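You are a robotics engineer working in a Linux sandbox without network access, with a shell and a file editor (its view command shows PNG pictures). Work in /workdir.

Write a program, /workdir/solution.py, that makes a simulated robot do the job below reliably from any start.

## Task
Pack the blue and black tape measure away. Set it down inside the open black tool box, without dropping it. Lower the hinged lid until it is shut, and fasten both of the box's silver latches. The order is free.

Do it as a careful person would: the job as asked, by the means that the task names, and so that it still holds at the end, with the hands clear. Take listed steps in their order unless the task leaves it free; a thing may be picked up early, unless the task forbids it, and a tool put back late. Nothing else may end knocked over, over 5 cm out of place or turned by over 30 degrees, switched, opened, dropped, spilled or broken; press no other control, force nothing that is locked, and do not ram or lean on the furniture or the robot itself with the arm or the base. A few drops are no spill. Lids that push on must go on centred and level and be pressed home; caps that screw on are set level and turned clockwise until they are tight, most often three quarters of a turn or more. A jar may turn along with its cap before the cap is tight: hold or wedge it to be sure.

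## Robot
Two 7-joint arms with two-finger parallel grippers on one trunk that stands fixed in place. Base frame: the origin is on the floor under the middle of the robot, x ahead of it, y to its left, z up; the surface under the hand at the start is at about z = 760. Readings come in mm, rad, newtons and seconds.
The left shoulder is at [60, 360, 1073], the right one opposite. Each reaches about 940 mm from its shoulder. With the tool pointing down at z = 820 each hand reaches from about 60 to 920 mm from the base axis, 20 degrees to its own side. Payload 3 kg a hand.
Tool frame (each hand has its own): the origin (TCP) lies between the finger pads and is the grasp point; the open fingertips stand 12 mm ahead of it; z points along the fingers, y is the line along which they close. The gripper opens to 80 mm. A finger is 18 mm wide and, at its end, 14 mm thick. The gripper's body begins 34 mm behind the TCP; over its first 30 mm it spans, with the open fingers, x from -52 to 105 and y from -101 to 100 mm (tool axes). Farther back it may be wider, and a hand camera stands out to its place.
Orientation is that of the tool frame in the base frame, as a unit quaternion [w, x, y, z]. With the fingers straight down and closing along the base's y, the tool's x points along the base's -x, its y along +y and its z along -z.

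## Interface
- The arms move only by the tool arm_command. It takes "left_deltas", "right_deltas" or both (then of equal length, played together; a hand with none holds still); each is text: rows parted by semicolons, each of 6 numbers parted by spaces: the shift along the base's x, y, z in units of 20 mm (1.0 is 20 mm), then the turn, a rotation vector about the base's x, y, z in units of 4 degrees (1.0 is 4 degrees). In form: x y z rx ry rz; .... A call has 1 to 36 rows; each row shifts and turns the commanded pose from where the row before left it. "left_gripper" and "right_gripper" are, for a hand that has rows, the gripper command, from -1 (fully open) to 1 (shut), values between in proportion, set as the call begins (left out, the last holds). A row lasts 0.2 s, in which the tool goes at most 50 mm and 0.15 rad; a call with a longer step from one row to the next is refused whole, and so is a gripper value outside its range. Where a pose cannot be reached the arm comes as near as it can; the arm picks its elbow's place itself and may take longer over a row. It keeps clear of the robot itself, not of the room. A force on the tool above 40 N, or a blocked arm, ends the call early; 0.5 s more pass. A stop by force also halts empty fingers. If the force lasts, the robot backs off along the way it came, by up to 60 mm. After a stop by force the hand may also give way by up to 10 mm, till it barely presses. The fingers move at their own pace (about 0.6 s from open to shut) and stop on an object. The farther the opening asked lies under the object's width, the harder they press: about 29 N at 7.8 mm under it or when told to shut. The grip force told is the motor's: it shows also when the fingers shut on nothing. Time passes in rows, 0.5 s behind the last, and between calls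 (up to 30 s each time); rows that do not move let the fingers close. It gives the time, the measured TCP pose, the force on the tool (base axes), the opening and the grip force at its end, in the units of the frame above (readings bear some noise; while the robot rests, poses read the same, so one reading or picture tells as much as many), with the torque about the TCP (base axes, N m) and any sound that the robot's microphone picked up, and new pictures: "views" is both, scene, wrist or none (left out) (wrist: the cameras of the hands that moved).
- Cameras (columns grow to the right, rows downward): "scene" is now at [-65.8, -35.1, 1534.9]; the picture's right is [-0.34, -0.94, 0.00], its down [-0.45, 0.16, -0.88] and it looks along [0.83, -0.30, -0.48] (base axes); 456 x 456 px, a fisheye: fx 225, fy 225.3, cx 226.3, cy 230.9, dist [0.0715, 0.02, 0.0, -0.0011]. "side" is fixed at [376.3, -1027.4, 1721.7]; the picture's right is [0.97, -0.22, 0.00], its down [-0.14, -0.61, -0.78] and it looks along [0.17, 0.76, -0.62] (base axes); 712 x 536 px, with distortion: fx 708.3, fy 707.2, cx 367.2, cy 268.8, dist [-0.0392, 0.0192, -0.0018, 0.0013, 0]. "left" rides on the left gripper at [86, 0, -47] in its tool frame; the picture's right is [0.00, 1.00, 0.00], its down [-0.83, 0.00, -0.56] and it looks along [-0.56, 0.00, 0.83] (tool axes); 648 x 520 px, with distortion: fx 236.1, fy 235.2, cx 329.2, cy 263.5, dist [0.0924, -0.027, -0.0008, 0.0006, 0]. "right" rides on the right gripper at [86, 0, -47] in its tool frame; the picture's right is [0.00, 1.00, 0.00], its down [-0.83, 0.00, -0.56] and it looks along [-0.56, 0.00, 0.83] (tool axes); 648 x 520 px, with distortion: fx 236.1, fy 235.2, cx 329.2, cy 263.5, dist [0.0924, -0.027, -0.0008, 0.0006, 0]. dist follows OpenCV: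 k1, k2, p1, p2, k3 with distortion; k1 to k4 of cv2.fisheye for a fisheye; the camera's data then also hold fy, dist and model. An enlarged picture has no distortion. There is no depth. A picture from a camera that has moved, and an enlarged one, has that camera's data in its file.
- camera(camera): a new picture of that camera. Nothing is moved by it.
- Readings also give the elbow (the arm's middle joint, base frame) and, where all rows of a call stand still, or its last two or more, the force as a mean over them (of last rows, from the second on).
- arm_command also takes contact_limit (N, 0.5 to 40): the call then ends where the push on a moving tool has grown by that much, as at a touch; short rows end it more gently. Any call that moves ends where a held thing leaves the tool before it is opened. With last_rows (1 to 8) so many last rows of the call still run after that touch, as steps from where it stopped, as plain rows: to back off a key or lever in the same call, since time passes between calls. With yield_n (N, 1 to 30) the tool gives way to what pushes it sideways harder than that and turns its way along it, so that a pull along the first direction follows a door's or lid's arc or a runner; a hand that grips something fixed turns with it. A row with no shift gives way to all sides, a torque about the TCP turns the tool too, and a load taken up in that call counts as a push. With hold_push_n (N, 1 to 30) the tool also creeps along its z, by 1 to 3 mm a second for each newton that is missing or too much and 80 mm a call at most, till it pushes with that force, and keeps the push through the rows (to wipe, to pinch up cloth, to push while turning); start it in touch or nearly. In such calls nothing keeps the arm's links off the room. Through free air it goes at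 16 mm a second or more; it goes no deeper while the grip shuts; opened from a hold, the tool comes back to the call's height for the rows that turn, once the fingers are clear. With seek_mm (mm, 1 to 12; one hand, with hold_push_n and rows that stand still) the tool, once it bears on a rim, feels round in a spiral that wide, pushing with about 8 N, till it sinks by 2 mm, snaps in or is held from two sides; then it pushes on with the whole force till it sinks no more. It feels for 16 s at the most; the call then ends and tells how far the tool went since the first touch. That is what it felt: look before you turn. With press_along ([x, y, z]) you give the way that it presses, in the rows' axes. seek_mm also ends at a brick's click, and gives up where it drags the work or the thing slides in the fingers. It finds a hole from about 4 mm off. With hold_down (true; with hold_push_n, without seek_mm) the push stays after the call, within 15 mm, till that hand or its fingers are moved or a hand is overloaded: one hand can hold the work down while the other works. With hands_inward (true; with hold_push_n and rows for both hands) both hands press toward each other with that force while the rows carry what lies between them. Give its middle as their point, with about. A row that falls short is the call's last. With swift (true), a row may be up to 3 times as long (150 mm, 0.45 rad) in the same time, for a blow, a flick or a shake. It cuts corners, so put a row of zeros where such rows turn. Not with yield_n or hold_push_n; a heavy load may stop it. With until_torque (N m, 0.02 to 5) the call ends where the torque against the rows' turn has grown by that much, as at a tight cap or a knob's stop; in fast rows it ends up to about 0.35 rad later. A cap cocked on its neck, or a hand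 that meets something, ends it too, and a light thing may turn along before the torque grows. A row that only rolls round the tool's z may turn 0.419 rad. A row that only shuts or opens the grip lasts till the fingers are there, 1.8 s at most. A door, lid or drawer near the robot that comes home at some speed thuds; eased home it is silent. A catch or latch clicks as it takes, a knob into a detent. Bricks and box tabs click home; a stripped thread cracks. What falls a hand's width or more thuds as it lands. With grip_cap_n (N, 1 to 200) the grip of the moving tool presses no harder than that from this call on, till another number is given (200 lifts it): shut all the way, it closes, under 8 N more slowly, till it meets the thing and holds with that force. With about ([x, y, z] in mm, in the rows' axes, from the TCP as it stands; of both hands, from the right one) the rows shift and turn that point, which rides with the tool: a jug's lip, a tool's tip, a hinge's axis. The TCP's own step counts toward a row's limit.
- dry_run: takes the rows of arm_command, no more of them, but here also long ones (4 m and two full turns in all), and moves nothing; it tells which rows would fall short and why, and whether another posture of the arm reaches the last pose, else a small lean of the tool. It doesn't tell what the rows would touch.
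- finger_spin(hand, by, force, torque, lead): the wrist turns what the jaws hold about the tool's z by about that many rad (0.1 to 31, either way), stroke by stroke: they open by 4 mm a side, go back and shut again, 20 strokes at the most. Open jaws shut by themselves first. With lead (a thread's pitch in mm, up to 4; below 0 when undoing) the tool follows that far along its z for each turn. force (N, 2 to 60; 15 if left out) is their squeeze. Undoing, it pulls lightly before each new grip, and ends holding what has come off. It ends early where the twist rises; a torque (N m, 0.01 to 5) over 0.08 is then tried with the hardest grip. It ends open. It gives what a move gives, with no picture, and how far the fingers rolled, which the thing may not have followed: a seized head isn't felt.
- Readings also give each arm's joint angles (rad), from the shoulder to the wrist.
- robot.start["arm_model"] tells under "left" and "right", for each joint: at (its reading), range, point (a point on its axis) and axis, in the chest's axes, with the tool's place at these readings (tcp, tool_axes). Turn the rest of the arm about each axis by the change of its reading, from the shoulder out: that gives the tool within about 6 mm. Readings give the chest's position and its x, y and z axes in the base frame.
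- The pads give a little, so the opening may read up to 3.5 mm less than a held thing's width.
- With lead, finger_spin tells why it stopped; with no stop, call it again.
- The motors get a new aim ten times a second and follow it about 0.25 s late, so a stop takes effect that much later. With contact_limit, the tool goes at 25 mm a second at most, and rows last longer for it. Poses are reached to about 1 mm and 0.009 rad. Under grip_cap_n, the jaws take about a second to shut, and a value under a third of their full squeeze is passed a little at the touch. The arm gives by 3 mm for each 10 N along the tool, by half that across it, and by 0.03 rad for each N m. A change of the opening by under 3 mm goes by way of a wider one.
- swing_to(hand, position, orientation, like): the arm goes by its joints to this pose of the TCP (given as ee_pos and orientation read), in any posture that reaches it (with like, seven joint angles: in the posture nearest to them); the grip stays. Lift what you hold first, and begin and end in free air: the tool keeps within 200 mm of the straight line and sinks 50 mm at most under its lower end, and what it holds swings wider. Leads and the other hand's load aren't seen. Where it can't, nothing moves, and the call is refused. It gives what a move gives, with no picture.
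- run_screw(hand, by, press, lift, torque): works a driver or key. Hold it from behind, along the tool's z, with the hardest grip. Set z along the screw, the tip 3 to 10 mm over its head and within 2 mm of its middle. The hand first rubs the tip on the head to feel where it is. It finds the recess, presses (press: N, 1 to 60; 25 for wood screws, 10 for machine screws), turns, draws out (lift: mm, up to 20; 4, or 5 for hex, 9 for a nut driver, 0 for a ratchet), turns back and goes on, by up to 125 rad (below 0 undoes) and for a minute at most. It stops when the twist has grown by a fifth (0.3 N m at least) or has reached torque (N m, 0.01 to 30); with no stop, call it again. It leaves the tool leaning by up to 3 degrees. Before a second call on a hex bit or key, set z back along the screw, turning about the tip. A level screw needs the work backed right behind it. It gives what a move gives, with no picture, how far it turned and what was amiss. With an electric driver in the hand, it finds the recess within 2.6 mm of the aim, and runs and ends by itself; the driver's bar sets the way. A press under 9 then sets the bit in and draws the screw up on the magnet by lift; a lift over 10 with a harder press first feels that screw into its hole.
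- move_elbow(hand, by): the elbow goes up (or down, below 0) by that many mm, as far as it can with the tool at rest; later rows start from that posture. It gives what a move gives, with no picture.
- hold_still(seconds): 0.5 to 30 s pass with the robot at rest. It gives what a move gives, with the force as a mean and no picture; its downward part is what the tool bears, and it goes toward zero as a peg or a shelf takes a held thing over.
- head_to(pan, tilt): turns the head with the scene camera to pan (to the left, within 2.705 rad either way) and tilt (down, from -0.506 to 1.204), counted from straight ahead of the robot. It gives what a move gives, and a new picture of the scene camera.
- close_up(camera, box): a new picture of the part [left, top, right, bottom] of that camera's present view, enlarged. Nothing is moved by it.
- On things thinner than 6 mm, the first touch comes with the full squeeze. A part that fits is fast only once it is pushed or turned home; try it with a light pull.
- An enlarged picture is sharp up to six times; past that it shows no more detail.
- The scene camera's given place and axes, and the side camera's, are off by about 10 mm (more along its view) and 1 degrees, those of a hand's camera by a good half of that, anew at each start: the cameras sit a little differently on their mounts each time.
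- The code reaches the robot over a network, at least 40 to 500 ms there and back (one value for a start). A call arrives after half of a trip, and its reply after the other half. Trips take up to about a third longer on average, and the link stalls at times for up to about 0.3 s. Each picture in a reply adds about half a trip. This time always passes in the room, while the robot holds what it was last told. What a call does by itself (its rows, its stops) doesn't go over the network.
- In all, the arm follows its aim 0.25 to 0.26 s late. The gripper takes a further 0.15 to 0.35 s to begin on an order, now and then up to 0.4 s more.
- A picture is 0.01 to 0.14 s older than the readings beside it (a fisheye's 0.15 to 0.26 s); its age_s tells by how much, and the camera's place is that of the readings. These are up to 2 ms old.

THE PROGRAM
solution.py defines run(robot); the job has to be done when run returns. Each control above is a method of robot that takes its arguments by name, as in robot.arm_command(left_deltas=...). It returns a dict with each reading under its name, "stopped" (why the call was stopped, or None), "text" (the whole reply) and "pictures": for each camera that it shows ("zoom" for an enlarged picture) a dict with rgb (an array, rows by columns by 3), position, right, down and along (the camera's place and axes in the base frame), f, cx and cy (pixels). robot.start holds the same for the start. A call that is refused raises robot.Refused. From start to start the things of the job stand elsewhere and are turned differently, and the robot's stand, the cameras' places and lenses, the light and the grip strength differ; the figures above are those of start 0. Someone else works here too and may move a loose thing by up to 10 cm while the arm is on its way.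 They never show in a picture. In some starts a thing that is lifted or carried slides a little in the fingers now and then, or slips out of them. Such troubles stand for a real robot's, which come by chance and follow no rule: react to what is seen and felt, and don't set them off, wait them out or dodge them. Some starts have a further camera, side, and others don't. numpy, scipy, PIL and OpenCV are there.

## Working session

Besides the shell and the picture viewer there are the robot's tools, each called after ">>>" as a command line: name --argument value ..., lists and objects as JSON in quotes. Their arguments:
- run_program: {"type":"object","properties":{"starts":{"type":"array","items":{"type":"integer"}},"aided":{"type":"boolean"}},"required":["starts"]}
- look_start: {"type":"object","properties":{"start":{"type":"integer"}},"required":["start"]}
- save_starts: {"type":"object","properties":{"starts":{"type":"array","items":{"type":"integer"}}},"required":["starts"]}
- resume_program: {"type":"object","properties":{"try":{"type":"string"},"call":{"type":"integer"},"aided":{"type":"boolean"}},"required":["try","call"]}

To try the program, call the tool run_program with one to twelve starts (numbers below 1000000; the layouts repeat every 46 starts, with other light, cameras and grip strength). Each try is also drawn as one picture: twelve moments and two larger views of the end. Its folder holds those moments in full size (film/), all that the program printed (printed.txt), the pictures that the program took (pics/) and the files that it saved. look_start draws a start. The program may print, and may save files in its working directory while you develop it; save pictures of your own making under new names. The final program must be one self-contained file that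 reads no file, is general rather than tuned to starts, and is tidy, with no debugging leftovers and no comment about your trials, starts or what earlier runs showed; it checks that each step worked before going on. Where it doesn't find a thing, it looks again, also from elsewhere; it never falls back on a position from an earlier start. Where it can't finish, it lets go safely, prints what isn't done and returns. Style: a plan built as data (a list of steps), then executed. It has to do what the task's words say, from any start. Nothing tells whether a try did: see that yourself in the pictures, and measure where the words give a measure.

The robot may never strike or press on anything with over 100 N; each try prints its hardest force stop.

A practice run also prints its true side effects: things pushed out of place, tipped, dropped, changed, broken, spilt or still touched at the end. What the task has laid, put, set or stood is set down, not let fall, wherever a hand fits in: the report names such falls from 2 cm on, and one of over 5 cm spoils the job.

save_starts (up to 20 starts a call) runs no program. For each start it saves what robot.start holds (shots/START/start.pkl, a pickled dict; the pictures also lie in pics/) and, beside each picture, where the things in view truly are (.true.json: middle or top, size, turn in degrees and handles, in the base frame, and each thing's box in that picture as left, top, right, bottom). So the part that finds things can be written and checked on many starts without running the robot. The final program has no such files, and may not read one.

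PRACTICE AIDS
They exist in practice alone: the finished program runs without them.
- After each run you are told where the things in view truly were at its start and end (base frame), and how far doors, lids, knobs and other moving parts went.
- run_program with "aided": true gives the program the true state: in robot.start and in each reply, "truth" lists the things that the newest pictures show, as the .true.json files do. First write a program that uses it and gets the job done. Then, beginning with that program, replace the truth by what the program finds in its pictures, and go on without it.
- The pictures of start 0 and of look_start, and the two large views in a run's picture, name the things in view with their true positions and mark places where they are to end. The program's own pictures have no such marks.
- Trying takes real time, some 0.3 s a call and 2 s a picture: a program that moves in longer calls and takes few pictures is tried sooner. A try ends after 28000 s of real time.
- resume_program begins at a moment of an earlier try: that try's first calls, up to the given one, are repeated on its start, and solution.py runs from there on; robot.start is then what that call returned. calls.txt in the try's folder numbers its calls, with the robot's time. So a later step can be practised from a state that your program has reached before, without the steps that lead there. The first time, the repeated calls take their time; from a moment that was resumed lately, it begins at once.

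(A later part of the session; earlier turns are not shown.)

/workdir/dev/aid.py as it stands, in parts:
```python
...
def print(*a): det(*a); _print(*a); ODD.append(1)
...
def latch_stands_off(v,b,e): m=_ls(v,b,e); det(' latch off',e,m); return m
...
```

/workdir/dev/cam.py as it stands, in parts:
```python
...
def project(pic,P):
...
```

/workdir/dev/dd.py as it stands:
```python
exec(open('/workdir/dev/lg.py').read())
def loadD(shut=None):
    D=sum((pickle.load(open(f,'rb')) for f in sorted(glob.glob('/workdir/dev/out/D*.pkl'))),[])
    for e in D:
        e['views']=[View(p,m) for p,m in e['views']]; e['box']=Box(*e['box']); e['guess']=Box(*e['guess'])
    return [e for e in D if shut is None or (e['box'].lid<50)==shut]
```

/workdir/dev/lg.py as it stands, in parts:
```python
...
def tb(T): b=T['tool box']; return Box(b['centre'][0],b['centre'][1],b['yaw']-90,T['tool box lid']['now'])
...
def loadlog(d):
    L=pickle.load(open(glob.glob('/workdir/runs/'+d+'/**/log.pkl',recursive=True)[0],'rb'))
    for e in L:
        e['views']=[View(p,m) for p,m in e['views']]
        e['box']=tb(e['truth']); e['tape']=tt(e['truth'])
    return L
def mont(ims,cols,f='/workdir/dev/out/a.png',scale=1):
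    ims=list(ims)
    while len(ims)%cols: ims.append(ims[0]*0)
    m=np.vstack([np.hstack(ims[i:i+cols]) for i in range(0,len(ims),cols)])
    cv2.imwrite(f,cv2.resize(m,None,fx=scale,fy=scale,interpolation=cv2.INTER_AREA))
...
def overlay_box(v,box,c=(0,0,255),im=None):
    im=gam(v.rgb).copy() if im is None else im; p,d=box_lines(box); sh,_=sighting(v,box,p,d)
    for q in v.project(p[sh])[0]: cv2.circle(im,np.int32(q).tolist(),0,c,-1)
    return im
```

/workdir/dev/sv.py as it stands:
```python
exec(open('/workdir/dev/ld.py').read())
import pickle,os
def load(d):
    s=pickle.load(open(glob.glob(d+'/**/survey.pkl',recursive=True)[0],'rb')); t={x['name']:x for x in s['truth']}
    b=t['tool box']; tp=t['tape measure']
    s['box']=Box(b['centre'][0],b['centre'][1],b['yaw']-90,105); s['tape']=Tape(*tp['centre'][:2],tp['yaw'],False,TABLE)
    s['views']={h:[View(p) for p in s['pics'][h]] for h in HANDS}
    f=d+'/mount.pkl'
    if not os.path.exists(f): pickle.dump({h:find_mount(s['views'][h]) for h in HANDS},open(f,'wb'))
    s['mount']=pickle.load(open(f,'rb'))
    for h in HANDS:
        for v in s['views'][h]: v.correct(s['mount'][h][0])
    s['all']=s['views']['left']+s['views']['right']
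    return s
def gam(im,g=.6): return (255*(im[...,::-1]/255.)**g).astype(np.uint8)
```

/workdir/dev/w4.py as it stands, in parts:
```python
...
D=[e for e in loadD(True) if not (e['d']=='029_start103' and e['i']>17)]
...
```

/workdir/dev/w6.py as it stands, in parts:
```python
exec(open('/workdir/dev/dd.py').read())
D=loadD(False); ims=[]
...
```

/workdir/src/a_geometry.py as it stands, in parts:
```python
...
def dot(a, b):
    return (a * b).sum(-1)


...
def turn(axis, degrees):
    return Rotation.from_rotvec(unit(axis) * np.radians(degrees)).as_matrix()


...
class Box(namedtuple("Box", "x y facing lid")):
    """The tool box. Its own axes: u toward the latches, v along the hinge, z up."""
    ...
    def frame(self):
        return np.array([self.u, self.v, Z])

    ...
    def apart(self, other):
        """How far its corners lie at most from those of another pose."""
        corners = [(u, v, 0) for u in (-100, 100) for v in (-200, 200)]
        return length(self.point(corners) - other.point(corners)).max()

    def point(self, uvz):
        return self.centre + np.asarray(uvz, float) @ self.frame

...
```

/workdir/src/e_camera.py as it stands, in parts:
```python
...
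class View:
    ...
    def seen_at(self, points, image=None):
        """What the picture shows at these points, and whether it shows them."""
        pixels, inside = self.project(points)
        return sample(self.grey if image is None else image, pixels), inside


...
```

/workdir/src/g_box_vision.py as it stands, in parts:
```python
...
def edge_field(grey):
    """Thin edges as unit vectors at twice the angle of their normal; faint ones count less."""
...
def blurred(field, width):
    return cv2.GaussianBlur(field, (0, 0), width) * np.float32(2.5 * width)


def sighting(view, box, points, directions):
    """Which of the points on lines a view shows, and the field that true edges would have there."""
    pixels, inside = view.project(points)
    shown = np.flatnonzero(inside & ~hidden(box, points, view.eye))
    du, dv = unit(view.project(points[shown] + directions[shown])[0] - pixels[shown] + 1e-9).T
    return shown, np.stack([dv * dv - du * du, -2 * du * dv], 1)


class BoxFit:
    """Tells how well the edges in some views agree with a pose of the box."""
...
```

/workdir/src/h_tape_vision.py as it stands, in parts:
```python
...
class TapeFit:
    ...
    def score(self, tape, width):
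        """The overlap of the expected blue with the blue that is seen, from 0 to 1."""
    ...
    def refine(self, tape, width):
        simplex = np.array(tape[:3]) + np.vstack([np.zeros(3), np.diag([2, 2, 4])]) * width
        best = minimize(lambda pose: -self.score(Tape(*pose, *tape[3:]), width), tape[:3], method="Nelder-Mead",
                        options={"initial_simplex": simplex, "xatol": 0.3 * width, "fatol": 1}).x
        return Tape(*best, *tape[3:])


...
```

>>> run_program --starts '[96,97,105,111,99,119,124,130]' --aided true

```text
start 96: the program ran to its end; ended at 499 s after 249 calls; force stops 0; side effects: tape measure was dropped, not set down; picture: runs/033_start96/film.png
truly, at the start (base frame, mm): tape measure middle [655.0, -432.0, 793.0], turned -98.0 degrees; tool box middle [692.0, 156.0, 821.0], turned -81.0 degrees; tool box lid middle [864.0, 183.0, 978.0], turned to 105.0 degrees (shut 0.0, open 105.0); left tool box latch middle [541.0, 245.0, 855.0], turned to 90.0 degrees (shut 0.0, open 90.0); right tool box latch middle [576.0, 24.0, 855.0], turned to 90.0 degrees (shut 0.0, open 90.0)
truly, at the end (base frame, mm): tape measure middle [690.0, 69.0, 780.0], turned -14.0 degrees; tool box middle [695.0, 157.0, 821.0], turned -81.0 degrees; tool box lid middle [693.0, 157.0, 926.0], turned to -0.0 degrees (shut 0.0, open 105.0); left tool box latch middle [562.0, 250.0, 884.0], turned to 0.0 degrees (shut 0.0, open 90.0); right tool box latch middle [595.0, 29.0, 884.0], turned to 0.0 degrees (shut 0.0, open 90.0)
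truly, parts that move: tool box lid turns from 0 (shut) to 105 (open) degrees: 105 at the start, -0 to 105 on the way, -0 at the end; left tool box latch turns from 0 (shut) to 90 (open) degrees: 90 at the start, -0 to 90 on the way, 0 at the end; right tool box latch turns from 0 (shut) to 90 (open) degrees: 90 at the start, 0 to 90 on the way, 0 at the end; degreaser bottle trigger turns from 0 (shut) to 20 (open) degrees: -0 at the start, -0 to -0 on the way, -0 at the end; bend key slides from 0 (shut) to 5 (open) mm: -0 at the start, -0 to -0 on the way, -0 at the end; belt run key slides from 0 (shut) to 5 (open) mm: -0 at the start, -0 to -0 on the way, -0 at the end; parts scale tare button slides from 0 (shut) to 2 (open) mm: -0 at the start, -0 to -0 on the way, -0 at the end; control switch turns from -45 (shut) to 45 (open) degrees: 45 at the start, 45 to 45 on the way, 45 at the end
INJ drop [ 654.8 -432.5  922.2]
HEARD 120.4 thud
Could not set the tape measure down in the box: injected slip.
INJ drop [686.2  69.2 941.8]
HEARD 257.0 thud
Could not set the tape measure down in the box: injected slip.
cpu 139 surv pick surv pick pack surv pick lowe insp fast insp clea

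start 97: the program ran to its end; ended at 1107 s after 548 calls; force stops 0; side effects: none; picture: runs/033_start97/film.png
truly, at the start (base frame, mm): tape measure middle [862.0, -316.0, 793.0], turned 55.0 degrees; tool box middle [714.0, 65.0, 821.0], turned -92.0 degrees; tool box lid middle [889.0, 60.0, 978.0], turned to 105.0 degrees (shut 0.0, open 105.0); left tool box latch middle [582.0, 180.0, 855.0], turned to 90.0 degrees (shut 0.0, open 90.0); right tool box latch middle [576.0, -44.0, 855.0], turned to 90.0 degrees (shut 0.0, open 90.0)
truly, at the end (base frame, mm): tape measure middle [718.0, -21.0, 797.0], turned 43.0 degrees; tool box middle [722.0, 64.0, 821.0], turned -93.0 degrees; tool box lid middle [720.0, 64.0, 926.0], turned to -0.0 degrees (shut 0.0, open 105.0); left tool box latch middle [610.0, 182.0, 884.0], turned to 0.0 degrees (shut 0.0, open 90.0); right tool box latch middle [599.0, -42.0, 884.0], turned to 0.0 degrees (shut 0.0, open 90.0)
truly, parts that move: tool box lid turns from 0 (shut) to 105 (open) degrees: 105 at the start, -0 to 105 on the way, -0 at the end; left tool box latch turns from 0 (shut) to 90 (open) degrees: 90 at the start, 0 to 90 on the way, 0 at the end; right tool box latch turns from 0 (shut) to 90 (open) degrees: 90 at the start, 0 to 90 on the way, 0 at the end; degreaser bottle trigger turns from 0 (shut) to 20 (open) degrees: -0 at the start, -0 to -0 on the way, -0 at the end; parts scale tare button slides from 0 (shut) to 2 (open) mm: -0 at the start, -0 to -0 on the way, -0 at the end; bend key slides from 0 (shut) to 5 (open) mm: -0 at the start, -0 to -0 on the way, -0 at the end; belt run key slides from 0 (shut) to 5 (open) mm: -0 at the start, -0 to -0 on the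 way, -0 at the end; control switch turns from -45 (shut) to 45 (open) degrees: 45 at the start, 45 to 45 on the way, 45 at the end
INJ drop [ 858.4 -320.1  947.5]
HEARD 123.0 thud
Could not set the tape measure down in the box: injected slip.
INJ drop [712.6 -21.3 963.9]
HEARD 266.4 thud
Could not set the tape measure down in the box: injected slip.
BOXERR inspect 18 [-16.9   1.   -0.8   0. ]
BOXERR inspect 22 [-26.2   1.8   1.5   0. ]
Not done: fasten both latches.
cpu 264 surv pick surv pick pack surv pick pack lowe insp fast insp fast insp fast insp fast insp fast insp fast insp fast insp fast insp fast insp fast insp clea

start 105: the program ran to its end; ended at 725 s after 308 calls; force stops 0; side effects: tape measure on the floor; tape measure was dropped, not set down; picture: runs/033_start105/film.png
truly, at the start (base frame, mm): tape measure middle [612.0, -266.0, 793.0], turned -140.0 degrees; tool box middle [684.0, 64.0, 821.0], turned -72.0 degrees; tool box lid middle [850.0, 117.0, 978.0], turned to 105.0 degrees (shut 0.0, open 105.0); left tool box latch middle [521.0, 129.0, 855.0], turned to 90.0 degrees (shut 0.0, open 90.0); right tool box latch middle [590.0, -84.0, 855.0], turned to 90.0 degrees (shut 0.0, open 90.0)
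truly, at the end (base frame, mm): tape measure middle [25.0, -736.0, 16.0], turned -163.0 degrees; tool box middle [684.0, 64.0, 821.0], turned -72.0 degrees; tool box lid middle [850.0, 117.0, 978.0], turned to 105.0 degrees (shut 0.0, open 105.0); left tool box latch middle [521.0, 129.0, 855.0], turned to 90.0 degrees (shut 0.0, open 90.0); right tool box latch middle [590.0, -84.0, 855.0], turned to 90.0 degrees (shut 0.0, open 90.0)
truly, parts that move: tool box lid turns from 0 (shut) to 105 (open) degrees: 105 at the start, 105 to 105 on the way, 105 at the end; left tool box latch turns from 0 (shut) to 90 (open) degrees: 90 at the start, 90 to 90 on the way, 90 at the end; right tool box latch turns from 0 (shut) to 90 (open) degrees: 90 at the start, 90 to 90 on the way, 90 at the end; degreaser bottle trigger turns from 0 (shut) to 20 (open) degrees: -0 at the start, -0 to -0 on the way, -0 at the end; parts scale tare button slides from 0 (shut) to 2 (open) mm: -0 at the start, -0 to -0 on the way, -0 at the end; bend key slides from 0 (shut) to 5 (open) mm: -0 at the start, -0 to -0 on the way, -0 at the end; gauge slider slides from 0 (shut) to 98 (open) mm: 0 at the start, 0 to 0 on the way, 0 at the end; belt run key slides from 0 (shut) to 5 (open) mm: -0 at the start, -0 to -0 on the way, -0 at the end
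INJ drop [ 610.5 -265.3  921.6]
HEARD 138.0 thud
Could not set the tape measure down in the box: injected slip.
NOTAPE survey 4
Could not find the tool box and the tape measure: the tape measure was not seen.
NOTAPE survey 6
Could not find the tool box and the tape measure: the tape measure was not seen.
NOTAPE survey 8
Could not find the tool box and the tape measure: the tape measure was not seen.
NOTAPE survey 10
Could not find the tool box and the tape measure: the tape measure was not seen.
NOTAPE survey 12
Could not find the tool box and the tape measure: the tape measure was not seen.
Not done: find the tool box and the tape measure.
Not done: pick the tape measure up.
Not done: set the tape measure down in the box.
Not done: lower the lid.
Not done: fasten both latches.
cpu 235 surv pick surv surv surv surv surv insp clea

start 111: the program ran to its end; ended at 605 s after 301 calls; force stops 0; side effects: none; picture: runs/033_start111/film.png
truly, at the start (base frame, mm): tape measure middle [741.0, -340.0, 793.0], turned 104.0 degrees; tool box middle [706.0, 93.0, 821.0], turned -86.0 degrees; tool box lid middle [880.0, 106.0, 978.0], turned to 105.0 degrees (shut 0.0, open 105.0); left tool box latch middle [563.0, 195.0, 855.0], turned to 90.0 degrees (shut 0.0, open 90.0); right tool box latch middle [580.0, -29.0, 855.0], turned to 90.0 degrees (shut 0.0, open 90.0)
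truly, at the end (base frame, mm): tape measure middle [714.0, 9.0, 797.0], turned -131.0 degrees; tool box middle [707.0, 93.0, 821.0], turned -86.0 degrees; tool box lid middle [705.0, 93.0, 926.0], turned to -0.0 degrees (shut 0.0, open 105.0); left tool box latch middle [582.0, 197.0, 884.0], turned to 0.0 degrees (shut 0.0, open 90.0); right tool box latch middle [597.0, -26.0, 884.0], turned to 0.0 degrees (shut 0.0, open 90.0)
truly, parts that move: tool box lid turns from 0 (shut) to 105 (open) degrees: 105 at the start, -0 to 105 on the way, -0 at the end; left tool box latch turns from 0 (shut) to 90 (open) degrees: 90 at the start, 0 to 90 on the way, 0 at the end; right tool box latch turns from 0 (shut) to 90 (open) degrees: 90 at the start, -0 to 90 on the way, 0 at the end; degreaser bottle trigger turns from 0 (shut) to 20 (open) degrees: -0 at the start, -0 to -0 on the way, -0 at the end; bend key slides from 0 (shut) to 5 (open) mm: -0 at the start, -0 to -0 on the way, -0 at the end; parts scale tare button slides from 0 (shut) to 2 (open) mm: -0 at the start, -0 to -0 on the way, -0 at the end; control switch turns from -45 (shut) to 45 (open) degrees: 45 at the start, 45 to 45 on the way, 45 at the end; belt run key slides from 0 (shut) to 5 (open) mm: -0 at the start, -0 to -0 on the way, -0 at the end
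INJ drop [ 741.2 -341.5  921.1]
HEARD 122.4 thud
Could not set the tape measure down in the box: injected slip.
INJ drop [712.2   5.9 964. ]
HEARD 258.5 thud
Could not set the tape measure down in the box: injected slip.
BOXERR box_was_moved 12 [-2.9 -5.9 -1.3 -0.6]
cpu 142 surv pick surv pick pack surv pick pack lowe insp lowe insp fast insp clea

start 99: the program ran to its end; ended at 667 s after 318 calls; force stops 0; side effects: tape measure on the floor; tape measure was dropped, not set down; picture: runs/033_start99/film.png
truly, at the start (base frame, mm): tape measure middle [570.0, -366.0, 793.0], turned -71.0 degrees; tool box middle [604.0, 0.0, 821.0], turned 92.0 degrees; tool box lid middle [430.0, -7.0, 978.0], turned to 105.0 degrees (shut 0.0, open 105.0); left tool box latch middle [743.0, -107.0, 855.0], turned to 90.0 degrees (shut 0.0, open 90.0); right tool box latch middle [735.0, 117.0, 855.0], turned to 90.0 degrees (shut 0.0, open 90.0)
truly, at the end (base frame, mm): tape measure middle [547.0, -25.0, 16.0], turned 165.0 degrees; tool box middle [604.0, 0.0, 821.0], turned 92.0 degrees; tool box lid middle [430.0, -7.0, 978.0], turned to 105.0 degrees (shut 0.0, open 105.0); left tool box latch middle [743.0, -107.0, 855.0], turned to 90.0 degrees (shut 0.0, open 90.0); right tool box latch middle [735.0, 117.0, 855.0], turned to 90.0 degrees (shut 0.0, open 90.0)
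truly, parts that move: tool box lid turns from 0 (shut) to 105 (open) degrees: 105 at the start, 105 to 105 on the way, 105 at the end; left tool box latch turns from 0 (shut) to 90 (open) degrees: 90 at the start, 90 to 90 on the way, 90 at the end; right tool box latch turns from 0 (shut) to 90 (open) degrees: 90 at the start, 90 to 90 on the way, 90 at the end; bend key slides from 0 (shut) to 5 (open) mm: -0 at the start, -0 to -0 on the way, -0 at the end; belt run key slides from 0 (shut) to 5 (open) mm: -0 at the start, -0 to -0 on the way, -0 at the end; parts scale tare button slides from 0 (shut) to 2 (open) mm: -0 at the start, -0 to -0 on the way, -0 at the end; control switch turns from -45 (shut) to 45 (open) degrees: 45 at the start, 45 to 45 on the way, 45 at the end; gauge slider slides from 0 (shut) to 98 (open) mm: 0 at the start, 0 to 0 on the way, 0 at the end
INJ drop [ 571.9 -372.3  920.7]
HEARD 133.6 thud
Could not set the tape measure down in the box: injected slip.
NOTAPE survey 4
Could not find the tool box and the tape measure: the tape measure was not seen.
NOTAPE survey 6
Could not find the tool box and the tape measure: the tape measure was not seen.
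NOTAPE survey 8
Could not find the tool box and the tape measure: the tape measure was not seen.
NOTAPE survey 10
Could not find the tool box and the tape measure: the tape measure was not seen.
NOTAPE survey 12
Could not find the tool box and the tape measure: the tape measure was not seen.
Not done: find the tool box and the tape measure.
Not done: pick the tape measure up.
Not done: set the tape measure down in the box.
Not done: lower the lid.
Not done: fasten both latches.
cpu 251 surv pick surv surv surv surv surv insp clea

start 119: the program ran to its end; ended at 622 s after 308 calls; force stops 0; side effects: tape measure on the floor; picture: runs/033_start119/film.png
truly, at the start (base frame, mm): tape measure middle [687.0, -174.0, 793.0], turned 78.0 degrees; tool box middle [681.0, 156.0, 821.0], turned 85.0 degrees; tool box lid middle [507.0, 171.0, 978.0], turned to 105.0 degrees (shut 0.0, open 105.0); left tool box latch middle [806.0, 32.0, 855.0], turned to 90.0 degrees (shut 0.0, open 90.0); right tool box latch middle [825.0, 256.0, 855.0], turned to 90.0 degrees (shut 0.0, open 90.0)
truly, at the end (base frame, mm): tape measure middle [455.0, -442.0, 16.0], turned 168.0 degrees; tool box middle [681.0, 156.0, 821.0], turned 85.0 degrees; tool box lid middle [507.0, 171.0, 978.0], turned to 105.0 degrees (shut 0.0, open 105.0); left tool box latch middle [806.0, 32.0, 855.0], turned to 90.0 degrees (shut 0.0, open 90.0); right tool box latch middle [825.0, 256.0, 855.0], turned to 90.0 degrees (shut 0.0, open 90.0)
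truly, parts that move: tool box lid turns from 0 (shut) to 105 (open) degrees: 105 at the start, 105 to 105 on the way, 105 at the end; left tool box latch turns from 0 (shut) to 90 (open) degrees: 90 at the start, 90 to 90 on the way, 90 at the end; right tool box latch turns from 0 (shut) to 90 (open) degrees: 90 at the start, 90 to 90 on the way, 90 at the end; degreaser bottle trigger turns from 0 (shut) to 20 (open) degrees: -0 at the start, -0 to -0 on the way, -0 at the end; bend key slides from 0 (shut) to 5 (open) mm: -0 at the start, -0 to -0 on the way, -0 at the end; parts scale tare button slides from 0 (shut) to 2 (open) mm: -0 at the start, -0 to -0 on the way, -0 at the end; belt run key slides from 0 (shut) to 5 (open) mm: -0 at the start, -0 to -0 on the way, -0 at the end; control switch turns from -45 (shut) to 45 (open) degrees: 45 at the start, 45 to 45 on the way, 45 at the end
INJ drop [ 687.5 -178.1  920.4]
HEARD 121.4 thud
HEARD 122.9 thud
Could not set the tape measure down in the box: injected slip.
NOTAPE survey 4
Could not find the tool box and the tape measure: the tape measure was not seen.
NOTAPE survey 6
Could not find the tool box and the tape measure: the tape measure was not seen.
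NOTAPE survey 8
Could not find the tool box and the tape measure: the tape measure was not seen.
NOTAPE survey 10
Could not find the tool box and the tape measure: the tape measure was not seen.
NOTAPE survey 12
Could not find the tool box and the tape measure: the tape measure was not seen.
Not done: find the tool box and the tape measure.
Not done: pick the tape measure up.
Not done: set the tape measure down in the box.
Not done: lower the lid.
Not done: fasten both latches.
cpu 231 surv pick surv surv surv surv surv insp clea

start 124: the program ran to its end; ended at 883 s after 409 calls; force stops 0; side effects: none; picture: runs/033_start124/film.png
truly, at the start (base frame, mm): tape measure middle [778.0, -197.0, 793.0], turned -122.0 degrees; tool box middle [725.0, 178.0, 821.0], turned -103.0 degrees; tool box lid middle [895.0, 140.0, 978.0], turned to 105.0 degrees (shut 0.0, open 105.0); left tool box latch middle [618.0, 317.0, 855.0], turned to 90.0 degrees (shut 0.0, open 90.0); right tool box latch middle [569.0, 98.0, 855.0], turned to 90.0 degrees (shut 0.0, open 90.0)
truly, at the end (base frame, mm): tape measure middle [735.0, 234.0, 798.0], turned 36.0 degrees; tool box middle [731.0, 177.0, 821.0], turned -102.0 degrees; tool box lid middle [729.0, 177.0, 926.0], turned to -0.0 degrees (shut 0.0, open 105.0); left tool box latch middle [639.0, 311.0, 884.0], turned to 0.0 degrees (shut 0.0, open 90.0); right tool box latch middle [592.0, 93.0, 884.0], turned to 0.0 degrees (shut 0.0, open 90.0)
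truly, parts that move: tool box lid turns from 0 (shut) to 105 (open) degrees: 105 at the start, -0 to 105 on the way, -0 at the end; left tool box latch turns from 0 (shut) to 90 (open) degrees: 90 at the start, 0 to 90 on the way, 0 at the end; right tool box latch turns from 0 (shut) to 90 (open) degrees: 90 at the start, 0 to 90 on the way, 0 at the end; degreaser bottle trigger turns from 0 (shut) to 20 (open) degrees: -0 at the start, -0 to -0 on the way, -0 at the end; bend key slides from 0 (shut) to 5 (open) mm: -0 at the start, -0 to -0 on the way, -0 at the end; parts scale tare button slides from 0 (shut) to 2 (open) mm: -0 at the start, -0 to -0 on the way, -0 at the end; belt run key slides from 0 (shut) to 5 (open) mm: -0 at the start, -0 to -0 on the way, -0 at the end; gauge slider slides from 0 (shut) to 98 (open) mm: 0 at the start, 0 to 0 on the way, 0 at the end
INJ drop [ 774.5 -200.4  922.1]
Could not set the tape measure down in the box: injected slip.
Could not pick the tape measure up: the left hand met something on its way in.
Could not pick the tape measure up: the left hand met something on its way in.
TAPEERR pick_up_tape 11 [ 9.5 -4.8 -3.  -1. ]
TAPEERR pick_up_tape 12 [ 9.9 -5.3 -2.3 -1. ]
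INJ drop [744.3 261.1 963.5]
HEARD 528.0 thud
Could not set the tape measure down in the box: injected slip.
TAPEERR pick_up_tape 16 [10.5  6.8 -2.3 -1. ]
TAPEERR pick_up_tape 17 [10.9  7.3 -3.  -1. ]
TAPEERR set_tape_down 19 [10.4  6.9 -3.5 -1. ]
cpu 225 surv pick surv pick surv pick surv pick pick pack surv pick pick pack lowe insp fast insp clea

start 130: the program ran to its end; ended at 784 s after 396 calls; force stops 0; side effects: none; picture: runs/033_start130/film.png
truly, at the start (base frame, mm): tape measure middle [741.0, -437.0, 793.0], turned 41.0 degrees; tool box middle [726.0, -45.0, 821.0], turned 80.0 degrees; tool box lid middle [554.0, -15.0, 978.0], turned to 105.0 degrees (shut 0.0, open 105.0); left tool box latch middle [840.0, -178.0, 855.0], turned to 90.0 degrees (shut 0.0, open 90.0); right tool box latch middle [878.0, 42.0, 855.0], turned to 90.0 degrees (shut 0.0, open 90.0)
truly, at the end (base frame, mm): tape measure middle [676.0, -104.0, 780.0], turned 41.0 degrees; tool box middle [722.0, -51.0, 821.0], turned 75.0 degrees; tool box lid middle [725.0, -52.0, 926.0], turned to -0.0 degrees (shut 0.0, open 105.0); left tool box latch middle [806.0, -190.0, 884.0], turned to 0.0 degrees (shut 0.0, open 90.0); right tool box latch middle [866.0, 25.0, 884.0], turned to 0.0 degrees (shut 0.0, open 90.0)
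truly, parts that move: tool box lid turns from 0 (shut) to 105 (open) degrees: 105 at the start, -0 to 105 on the way, -0 at the end; left tool box latch turns from 0 (shut) to 90 (open) degrees: 90 at the start, 0 to 90 on the way, 0 at the end; right tool box latch turns from 0 (shut) to 90 (open) degrees: 90 at the start, -0 to 90 on the way, 0 at the end; degreaser bottle trigger turns from 0 (shut) to 20 (open) degrees: -0 at the start, -0 to -0 on the way, -0 at the end; parts scale tare button slides from 0 (shut) to 2 (open) mm: -0 at the start, -0 to -0 on the way, -0 at the end; bend key slides from 0 (shut) to 5 (open) mm: -0 at the start, -0 to -0 on the way, -0 at the end; belt run key slides from 0 (shut) to 5 (open) mm: -0 at the start, -0 to -0 on the way, -0 at the end; control switch turns from -45 (shut) to 45 (open) degrees: 45 at the start, 45 to 45 on the way, 45 at the end
INJ drop [ 737.2 -441.3  919.5]
Could not set the tape measure down in the box: injected slip.
INJ drop [ 675.3 -126.6  941.7]
HEARD 318.6 thud
Could not set the tape measure down in the box: injected slip.
BOXERR box_was_moved 14 [-4.2  8.3  1.8 -0.6]
BOXERR box_was_moved 16 [-1.   8.   0.9 -0. ]
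cpu 210 surv pick surv pick slid insp pick pack surv pick pack lowe insp lowe insp fast slid insp fast insp put_ slid insp clea
```

```bash
cd /workdir && sed -n '/fasten_latches/,$p' runs/033_start97/detail.txt | grep -v "^   #.*cl=  $" | cut -c1-170 | head -60; ls -la runs/033_start97/
```

```text
* fasten_latches #232 475.4
* begin #232 475.4 ('left', 126, '-1')
 see box 14 box_was_moved [715.   65.2 178.7   0. ] err [ 1.   0.2 -0.3  0. ] box 714,65,-181 lid -0.0 L90.0 R90.0 tape [713.0, -19.0, 797.0] 44.0/155
   #244 503 arm l [515.6 179.6 831.3] F[-0.6  0.8  0.1] op 0.2 cl=6  
   #245 508 arm l [566.  178.7 895.9] F[ 0.8  0.2 -0.4] op 0.2 cl=10  
   #246 511 arm l [580.5 177.6 896. ] F[ 0.1  0.2 -0.3] op 0.2 cl=6 stopped in row 10 (left hand): the force on the tool changed by as much as was asked; the commanded po
* begin #247 512.3 ('left', 129, '1')
 see box 15 box_was_moved [715.6  65.2 178.5   0. ] err [0.6 0.2 0.5 0. ] box 715,65,-182 lid -0.0 L0.0 R90.0 tape [713.0, -19.0, 797.0] 44.0/155
   #256 527 arm l [511.2 -44.3 832.2] F[-0.7  0.7 -0.8] op 0.1 cl=6  
   #257 532 arm l [560.5 -43.8 896.1] F[-0.6 -0.8 -0.9] op 0.1 cl=10  
   #258 535 arm l [575.6 -45.9 897.1] F[ 0.4 -0.5  0.3] op 0.1 cl=6 stopped in row 11 (left hand): the force on the tool changed by as much as was asked; the commanded po
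* inspect #259 536.4
 see box 16 inspect [720.3  65.4 178.3   0. ] err [ 5.3  0.4 -0.7  0. ] box 715,65,-181 lid -0.0 L0.0 R0.0 tape [714.0, -20.0, 797.0] 44.0/155
 latch off 1 False
 latch off -1 True
* fasten_latches #274 562.0
* begin #274 562.0 ('left', 129, '-1')
 see box 17 box_was_moved [711.7  63.  178.3   0. ] err [-3.3 -2.  -0.7  0. ] box 715,65,-181 lid -0.0 L0.0 R0.0 tape [714.0, -20.0, 797.0] 44.0/155
   #288 591 arm l [518.1 181.8 831.1] F[-0.8  0.1  0.5] op 0.0 cl=6  
   #289 596 arm l [568.9 180.  895.5] F[-0.5  1.5 -0.5] op 0.0 cl=10  
   #290 599 arm l [582.6 177.9 895.8] F[ 0.4 -0.2 -0.1] op 0.0 cl=6 stopped in row 10 (left hand): the force on the tool changed by as much as was asked; the commanded po
* inspect #291 600.3
BOXERR inspect 18 [-16.9   1.   -0.8   0. ]
 see box 18 inspect [700.1  66.  177.2   0. ] err [-16.9   1.   -0.8   0. ] box 717,65,-182 lid -0.0 L0.0 R0.0 tape [715.0, -20.0, 797.0] 44.0/155
 latch off 1 False
* fasten_latches #306 625.6
* begin #306 625.6 ('left', 115, '-1')
 see box 19 box_was_moved [717.7  66.  178.2   0. ] err [0.7 1.  0.2 0. ] box 717,65,-182 lid -0.0 L0.0 R0.0 tape [715.0, -20.0, 797.0] 44.0/155
* inspect #316 643.0
 see box 20 inspect [722.5  65.  178.1   0. ] err [ 5.5 -0.   0.1  0. ] box 717,65,-182 lid -0.0 L0.0 R0.0 tape [715.0, -20.0, 797.0] 44.0/155
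 latch off 1 False
* fasten_latches #331 672.7
* begin #331 672.7 ('left', 132, '-1')
 see box 21 box_was_moved [717.   63.3 178.4   0. ] err [-0.  -1.7  0.4  0. ] box 717,65,-182 lid -0.0 L0.0 R0.0 tape [715.0, -20.0, 797.0] 44.0/155
   #345 703 arm l [520.7 182.  830.6] F[-0.2 -0.3 -0.3] op 0.0 cl=6  
   #346 708 arm l [571.  179.4 895.2] F[ 0.1 -0.2  0.5] op 0.0 cl=10  
   #347 710 arm l [584.3 178.5 895.8] F[ 0.5 -0.1 -1.4] op 0.0 cl=6 stopped in row 9 (left hand): the force on the tool changed by as much as was asked; the commanded pos
* inspect #348 711.8
BOXERR inspect 22 [-26.2   1.8   1.5   0. ]
 see box 22 inspect [691.8  65.8 179.5   0. ] err [-26.2   1.8   1.5   0. ] box 718,64,-182 lid -0.0 L0.0 R0.0 tape [715.0, -20.0, 797.0] 44.0/155
 latch off 1 False
* fasten_latches #363 738.1
* begin #363 738.1 ('left', 107, '-1')
 see box 23 box_was_moved [717.6  64.2 178.2   0. ] err [-0.4  0.2  0.2  0. ] box 718,64,-182 lid -0.0 L0.0 R0.0 tape [715.0, -20.0, 797.0] 44.0/155
* inspect #375 760.3
 see box 24 inspect [716.7  65.3 178.    0. ] err [-1.3  1.3  0.   0. ] box 718,64,-182 lid -0.0 L0.0 R0.0 tape [715.0, -20.0, 797.0] 44.0/155
 latch off 1 False
* fasten_latches #388 783.4
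* begin #388 783.4 ('left', 127, '-1')
 see box 25 box_was_moved [713.9  64.  177.9   0. ] err [-4.1  0.  -0.1  0. ] box 718,64,-182 lid -0.0 L0.0 R0.0 tape [715.0, -20.0, 797.0] 44.0/155
   #402 815 arm l [515.8 181.9 831.1] F[ 0.1 -0.3  0.3] op 0.0 cl=6  
   #403 820 arm l [564.9 179.8 895.3] F[-0.4 -0.6  0.4] op 0.0 cl=10  
   #404 822 arm l [584.5 179.3 897.2] F[ 0.5 -0.7  0.3] op 0.0 cl=6 stopped in row 12 (left hand): the force on the tool changed by as much as was asked; the commanded po
* inspect #405 824.1
 see box 26 inspect [716.7  65.1 177.9   0. ] err [-1.3  1.1 -0.1  0. ] box 718,64,-182 lid -0.0 L0.0 R0.0 tape [716.0, -20.0, 797.0] 44.0/155
 latch off 1 False
* fasten_latches #420 851.2
* begin #420 851.2 ('left', 126, '-1')
 see box 27 box_was_moved [714.2  61.6 177.9   0. ] err [-3.8 -2.4 -0.1  0. ] box 718,64,-182 lid -0.0 L0.0 R0.0 tape [716.0, -20.0, 797.0] 44.0/155
   #434 883 arm l [516.8 187.2 832.3] F[-0.4 -0.4 -0.7] op 0.0 cl=6  
total 80376
drwxr-xr-x  4 agent agent     4096 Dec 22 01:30 .
drwxr-xr-x 91 agent agent     4096 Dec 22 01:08 ..
-rw-r--r--  1 agent agent    11628 Jan  1  1970 calls.txt
-rw-r--r--  1 agent agent    14845 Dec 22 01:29 detail.txt
drwxr-xr-x  2 agent agent     4096 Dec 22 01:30 film
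-rw-r--r--  1 agent agent  1200437 Jan  1  1970 film.png
-rw-r--r--  1 agent agent 80970656 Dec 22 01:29 log.pkl
drwxr-xr-x  2 agent agent     4096 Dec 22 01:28 pics
-rw-r--r--  1 agent agent      503 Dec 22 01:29 printed.txt
-rw-r--r--  1 agent agent    76118 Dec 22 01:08 solution.py
```

```bash
cd /workdir && cat > dev/w9.py <<'EOF'
exec(open('/workdir/dev/lg.py').read())
L=loadlog('033_start97'); ims=[]
for i in (16,22):
    e=L[i]; fit=BoxFit(e['views'])
    for b in (Box(*e['res']),e['box'],fit.refine(e['box']),fit.refine(Box(*e['args'][0]))): print(np.array(b),fit.score(b,1.0),fit.score(b,4.0))
    for v in e['views']:
        im=overlay_box(v,Box(*e['res'])); im=overlay_box(v,e['box'],(0,255,0),im)
        c=np.int32(v.project(e['box'].point((30,0,880)))[0]); c=np.clip(c,(170,120),(478,400)); ims.append(cv2.resize(im[c[1]-120:c[1]+120,c[0]-170:c[0]+170],None,fx=2,fy=2,interpolation=cv2.INTER_CUBIC))
mont(ims,2)
# add to data set
L=pickle.load(open('/workdir/runs/033_start97/log.pkl','rb')); D=[]
for i,e in enumerate(L):
    if e['kind']=='box' and e['args'][0] and i in (13,16,17,18,20,22,24,25):
        T=e['truth']; b=tb(T); D.append(dict(d='033_start97',i=i,who=e['who'],views=e['views'],box=tuple(b),guess=e['args'][0],lat=(T['left tool box latch']['now'],T['right tool box latch']['now'])))
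pickle.dump(D,open('/workdir/dev/out/D20.pkl','wb'))
EOF
python3 dev/w9.py; ls -la runs/03[0-3]*/log.pkl
```

```text
[720.33  65.42 178.32   0.  ] 158.9311191917027 493.55186226374565
[ 715.   65. -181.   -0.] 171.9661520408897 515.2663742821343
[ 720.41   65.31 -181.66   -1.59] 208.24993420131727 509.5563355409232
[720.33  65.42 178.32  -1.54] 208.92631651097722 510.5365525415478
[691.76  65.82 179.53   0.  ] 138.416383387358 453.13308234841475
[ 718.   64. -182.   -0.] 181.96387759753685 507.52161892247193
[ 702.58   65.6  -182.33   -0.13] 130.68893626745648 461.69809922878454
[691.76  65.82 179.53  -0.17] 137.9053894689211 453.82277954240027
-rw-r--r-- 1 agent agent 34411035 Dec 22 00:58 runs/032_start105/log.pkl
-rw-r--r-- 1 agent agent 34410134 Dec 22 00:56 runs/032_start108/log.pkl
-rw-r--r-- 1 agent agent 34418103 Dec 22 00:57 runs/032_start111/log.pkl
-rw-r--r-- 1 agent agent 42516155 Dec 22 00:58 runs/032_start119/log.pkl
-rw-r--r-- 1 agent agent 34420572 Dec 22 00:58 runs/032_start96/log.pkl
-rw-r--r-- 1 agent agent 34416638 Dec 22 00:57 runs/032_start97/log.pkl
-rw-r--r-- 1 agent agent 35433445 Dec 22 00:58 runs/032_start98/log.pkl
-rw-r--r-- 1 agent agent 42517861 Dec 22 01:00 runs/032_start99/log.pkl
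-rw-r--r-- 1 agent agent 53618279 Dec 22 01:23 runs/033_start105/log.pkl
-rw-r--r-- 1 agent agent 48588925 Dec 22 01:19 runs/033_start111/log.pkl
-rw-r--r-- 1 agent agent 53619387 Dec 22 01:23 runs/033_start119/log.pkl
-rw-r--r-- 1 agent agent 64776644 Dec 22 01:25 runs/033_start124/log.pkl
-rw-r--r-- 1 agent agent 60734859 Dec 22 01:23 runs/033_start130/log.pkl
-rw-r--r-- 1 agent agent 40484036 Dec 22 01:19 runs/033_start96/log.pkl
-rw-r--r-- 1 agent agent 80970656 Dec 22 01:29 runs/033_start97/log.pkl
-rw-r--r-- 1 agent agent 53624572 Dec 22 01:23 runs/033_start99/log.pkl
```

View /workdir/dev/out/a.png

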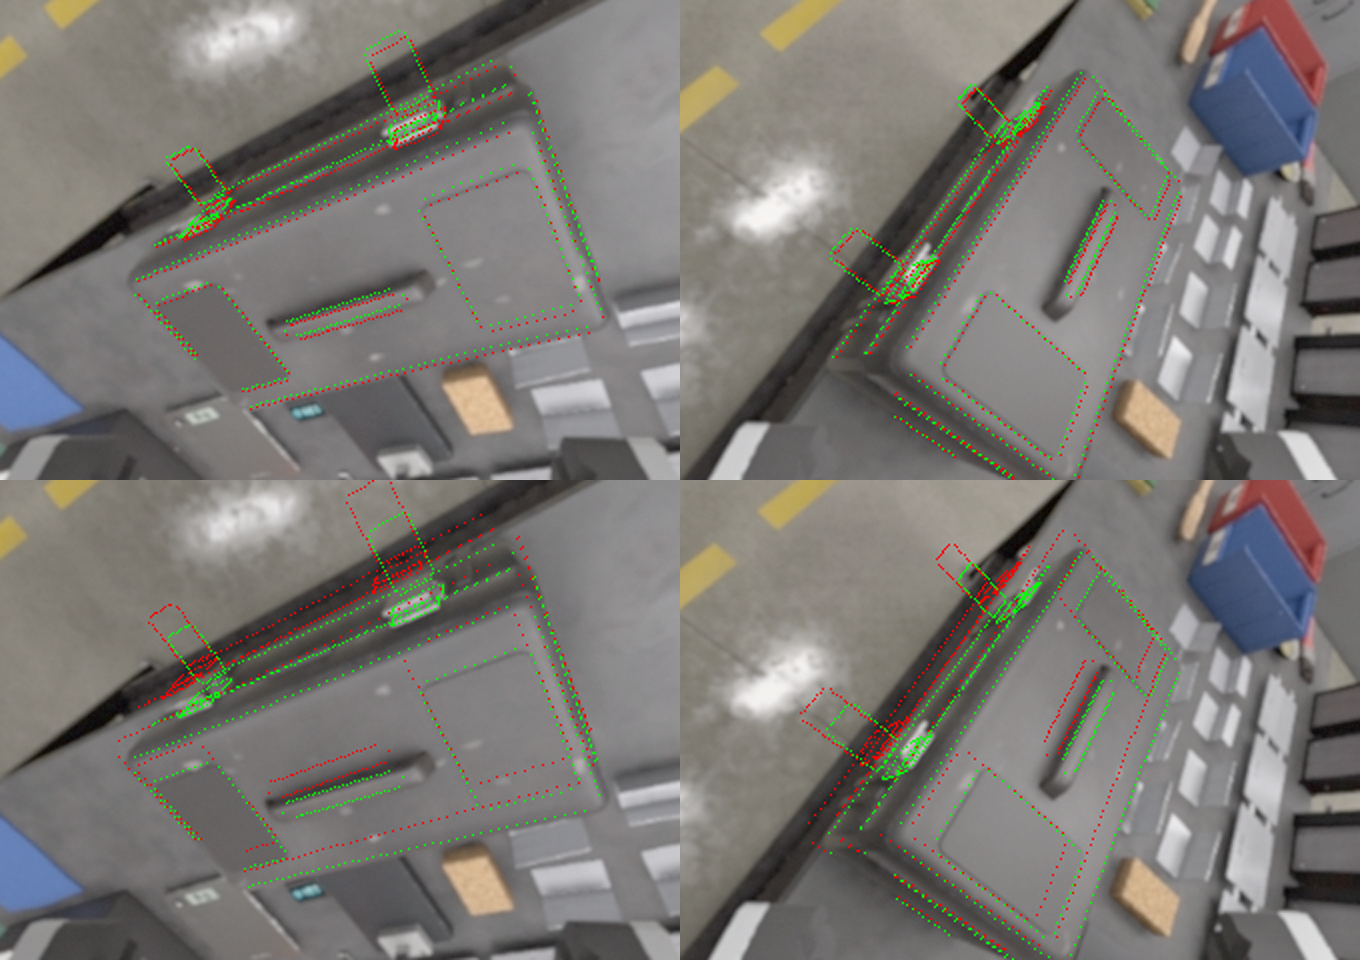

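```bash
cd /workdir && cat > dev/w2b.py <<'EOF'
exec(open('/workdir/dev/lg.py').read())
D=[]
for f in sorted(glob.glob('/workdir/runs/03[23]_*/log.pkl')):
    d=f.split('/')[3]
    if d=='033_start97': continue
    L=pickle.load(open(f,'rb'))
    for i,e in enumerate(L):
        if e['kind']=='box' and e['args'][0] and e['who']!='survey':
            T=e['truth']; b=tb(T)
            if (b.lid<50 and (e['who']=='inspect' or d.startswith('033'))) or (d[-3:] in ('111','130','t97') and e['who']!='inspect'):
                D.append(dict(d=d,i=i,who=e['who'],views=e['views'],box=tuple(b),guess=e['args'][0],lat=(T['left tool box latch']['now'],T['right tool box latch']['now'])))
for k in range(0,len(D),12): pickle.dump(D[k:k+12],open(f'/workdir/dev/out/D{21+k//12:02d}.pkl','wb'))
print(len(D))
EOF
python3 dev/w2b.py
cat > dev/w10.py <<'EOF'
exec(open('/workdir/dev/dd.py').read())
D=[e for e in loadD(True) if e['who']=='inspect']; rng=np.random.default_rng(0)
def stat(views,fields,box,end):
    out=[]
    for rise in range(0, 61, 10):
        R = box.frame.T @ turn(Y, -rise); s=[]
        for side in (-18,18):
            marks=np.array([(u,side,0) for u in np.arange(17,56,3.)]); 
            points=box.point((110, end * box.LATCH_V, 853)) + marks @ R.T; values=[]
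            for view, field in zip(views, fields):
                shown, wanted = sighting(view, box, points, R[:,0]*np.ones((len(marks),1)))
                values += list(dot(view.seen_at(points, field)[0][shown], wanted))
            s.append(sum(values)/(len(values)+4))
        out.append((min(s),np.mean(s)))
    return np.max(out,0)
R={0:[],90:[]}
for e in D:
    F=[blurred(edge_field(v.grey),1.5) for v in e['views']]; b=BoxFit(e['views']).refine(e['box'])
    if b.apart(e['box'])>7: b=e['box']
    for end,l in zip((-1,1),e['lat']): R[round(abs(l))].append((*stat(e['views'],F,b,end),latch_stands_off(e['views'],b,end)))
for k in R:
    r=np.array(R[k]); print(k,len(r),'old',r[:,2].sum()); print(np.sort(r[:,0])); print(np.sort(r[:,1]))
EOF
python3 dev/w10.py
```

```text
57
0 83 old 0.0
[-0.27 -0.26 -0.25 -0.21 -0.21 -0.2  -0.2  -0.19 -0.19 -0.17 -0.17 -0.17 -0.17 -0.17 -0.17 -0.15 -0.15 -0.15 -0.15 -0.14 -0.14 -0.13 -0.13 -0.13 -0.12 -0.12 -0.12 -0.11
 -0.11 -0.1  -0.1  -0.1  -0.1  -0.1  -0.1  -0.1  -0.09 -0.08 -0.08 -0.08 -0.08 -0.08 -0.07 -0.07 -0.07 -0.07 -0.07 -0.07 -0.06 -0.06 -0.06 -0.06 -0.06 -0.05 -0.05 -0.05
 -0.04 -0.04 -0.04 -0.04 -0.03 -0.03 -0.02 -0.01 -0.01 -0.01 -0.   -0.    0.    0.01  0.02  0.04  0.04  0.04  0.04  0.06  0.07  0.1   0.1   0.11  0.12  0.12  0.17]
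[-0.21 -0.17 -0.17 -0.15 -0.15 -0.15 -0.14 -0.12 -0.12 -0.12 -0.11 -0.1  -0.1  -0.09 -0.09 -0.07 -0.07 -0.07 -0.07 -0.06 -0.06 -0.06 -0.06 -0.06 -0.06 -0.06 -0.05 -0.05
 -0.05 -0.05 -0.05 -0.05 -0.04 -0.04 -0.03 -0.03 -0.03 -0.03 -0.03 -0.02 -0.02 -0.02 -0.02 -0.02 -0.02 -0.02 -0.01 -0.01  0.    0.    0.    0.    0.01  0.01  0.01  0.01
  0.02  0.02  0.02  0.02  0.03  0.03  0.03  0.04  0.04  0.04  0.04  0.05  0.05  0.05  0.06  0.06  0.07  0.08  0.09  0.1   0.12  0.14  0.15  0.15  0.15  0.16  0.21]
90 57 old 57.0
[0.27 0.3  0.36 0.41 0.43 0.46 0.46 0.49 0.49 0.49 0.5  0.51 0.51 0.53 0.54 0.55 0.56 0.56 0.56 0.57 0.58 0.58 0.58 0.59 0.59 0.6  0.6  0.6  0.61 0.62 0.63 0.63 0.63
 0.63 0.64 0.64 0.65 0.65 0.65 0.65 0.66 0.66 0.68 0.69 0.7  0.7  0.73 0.73 0.73 0.76 0.77 0.78 0.79 0.8  0.81 0.84 0.9 ]
[0.35 0.44 0.46 0.48 0.5  0.51 0.51 0.55 0.55 0.55 0.56 0.58 0.58 0.58 0.59 0.6  0.6  0.61 0.61 0.61 0.62 0.62 0.64 0.64 0.64 0.64 0.65 0.65 0.65 0.66 0.67 0.67 0.67
 0.68 0.69 0.69 0.69 0.71 0.71 0.72 0.73 0.75 0.75 0.75 0.78 0.78 0.78 0.78 0.79 0.79 0.81 0.82 0.83 0.85 0.87 0.88 0.91]
```

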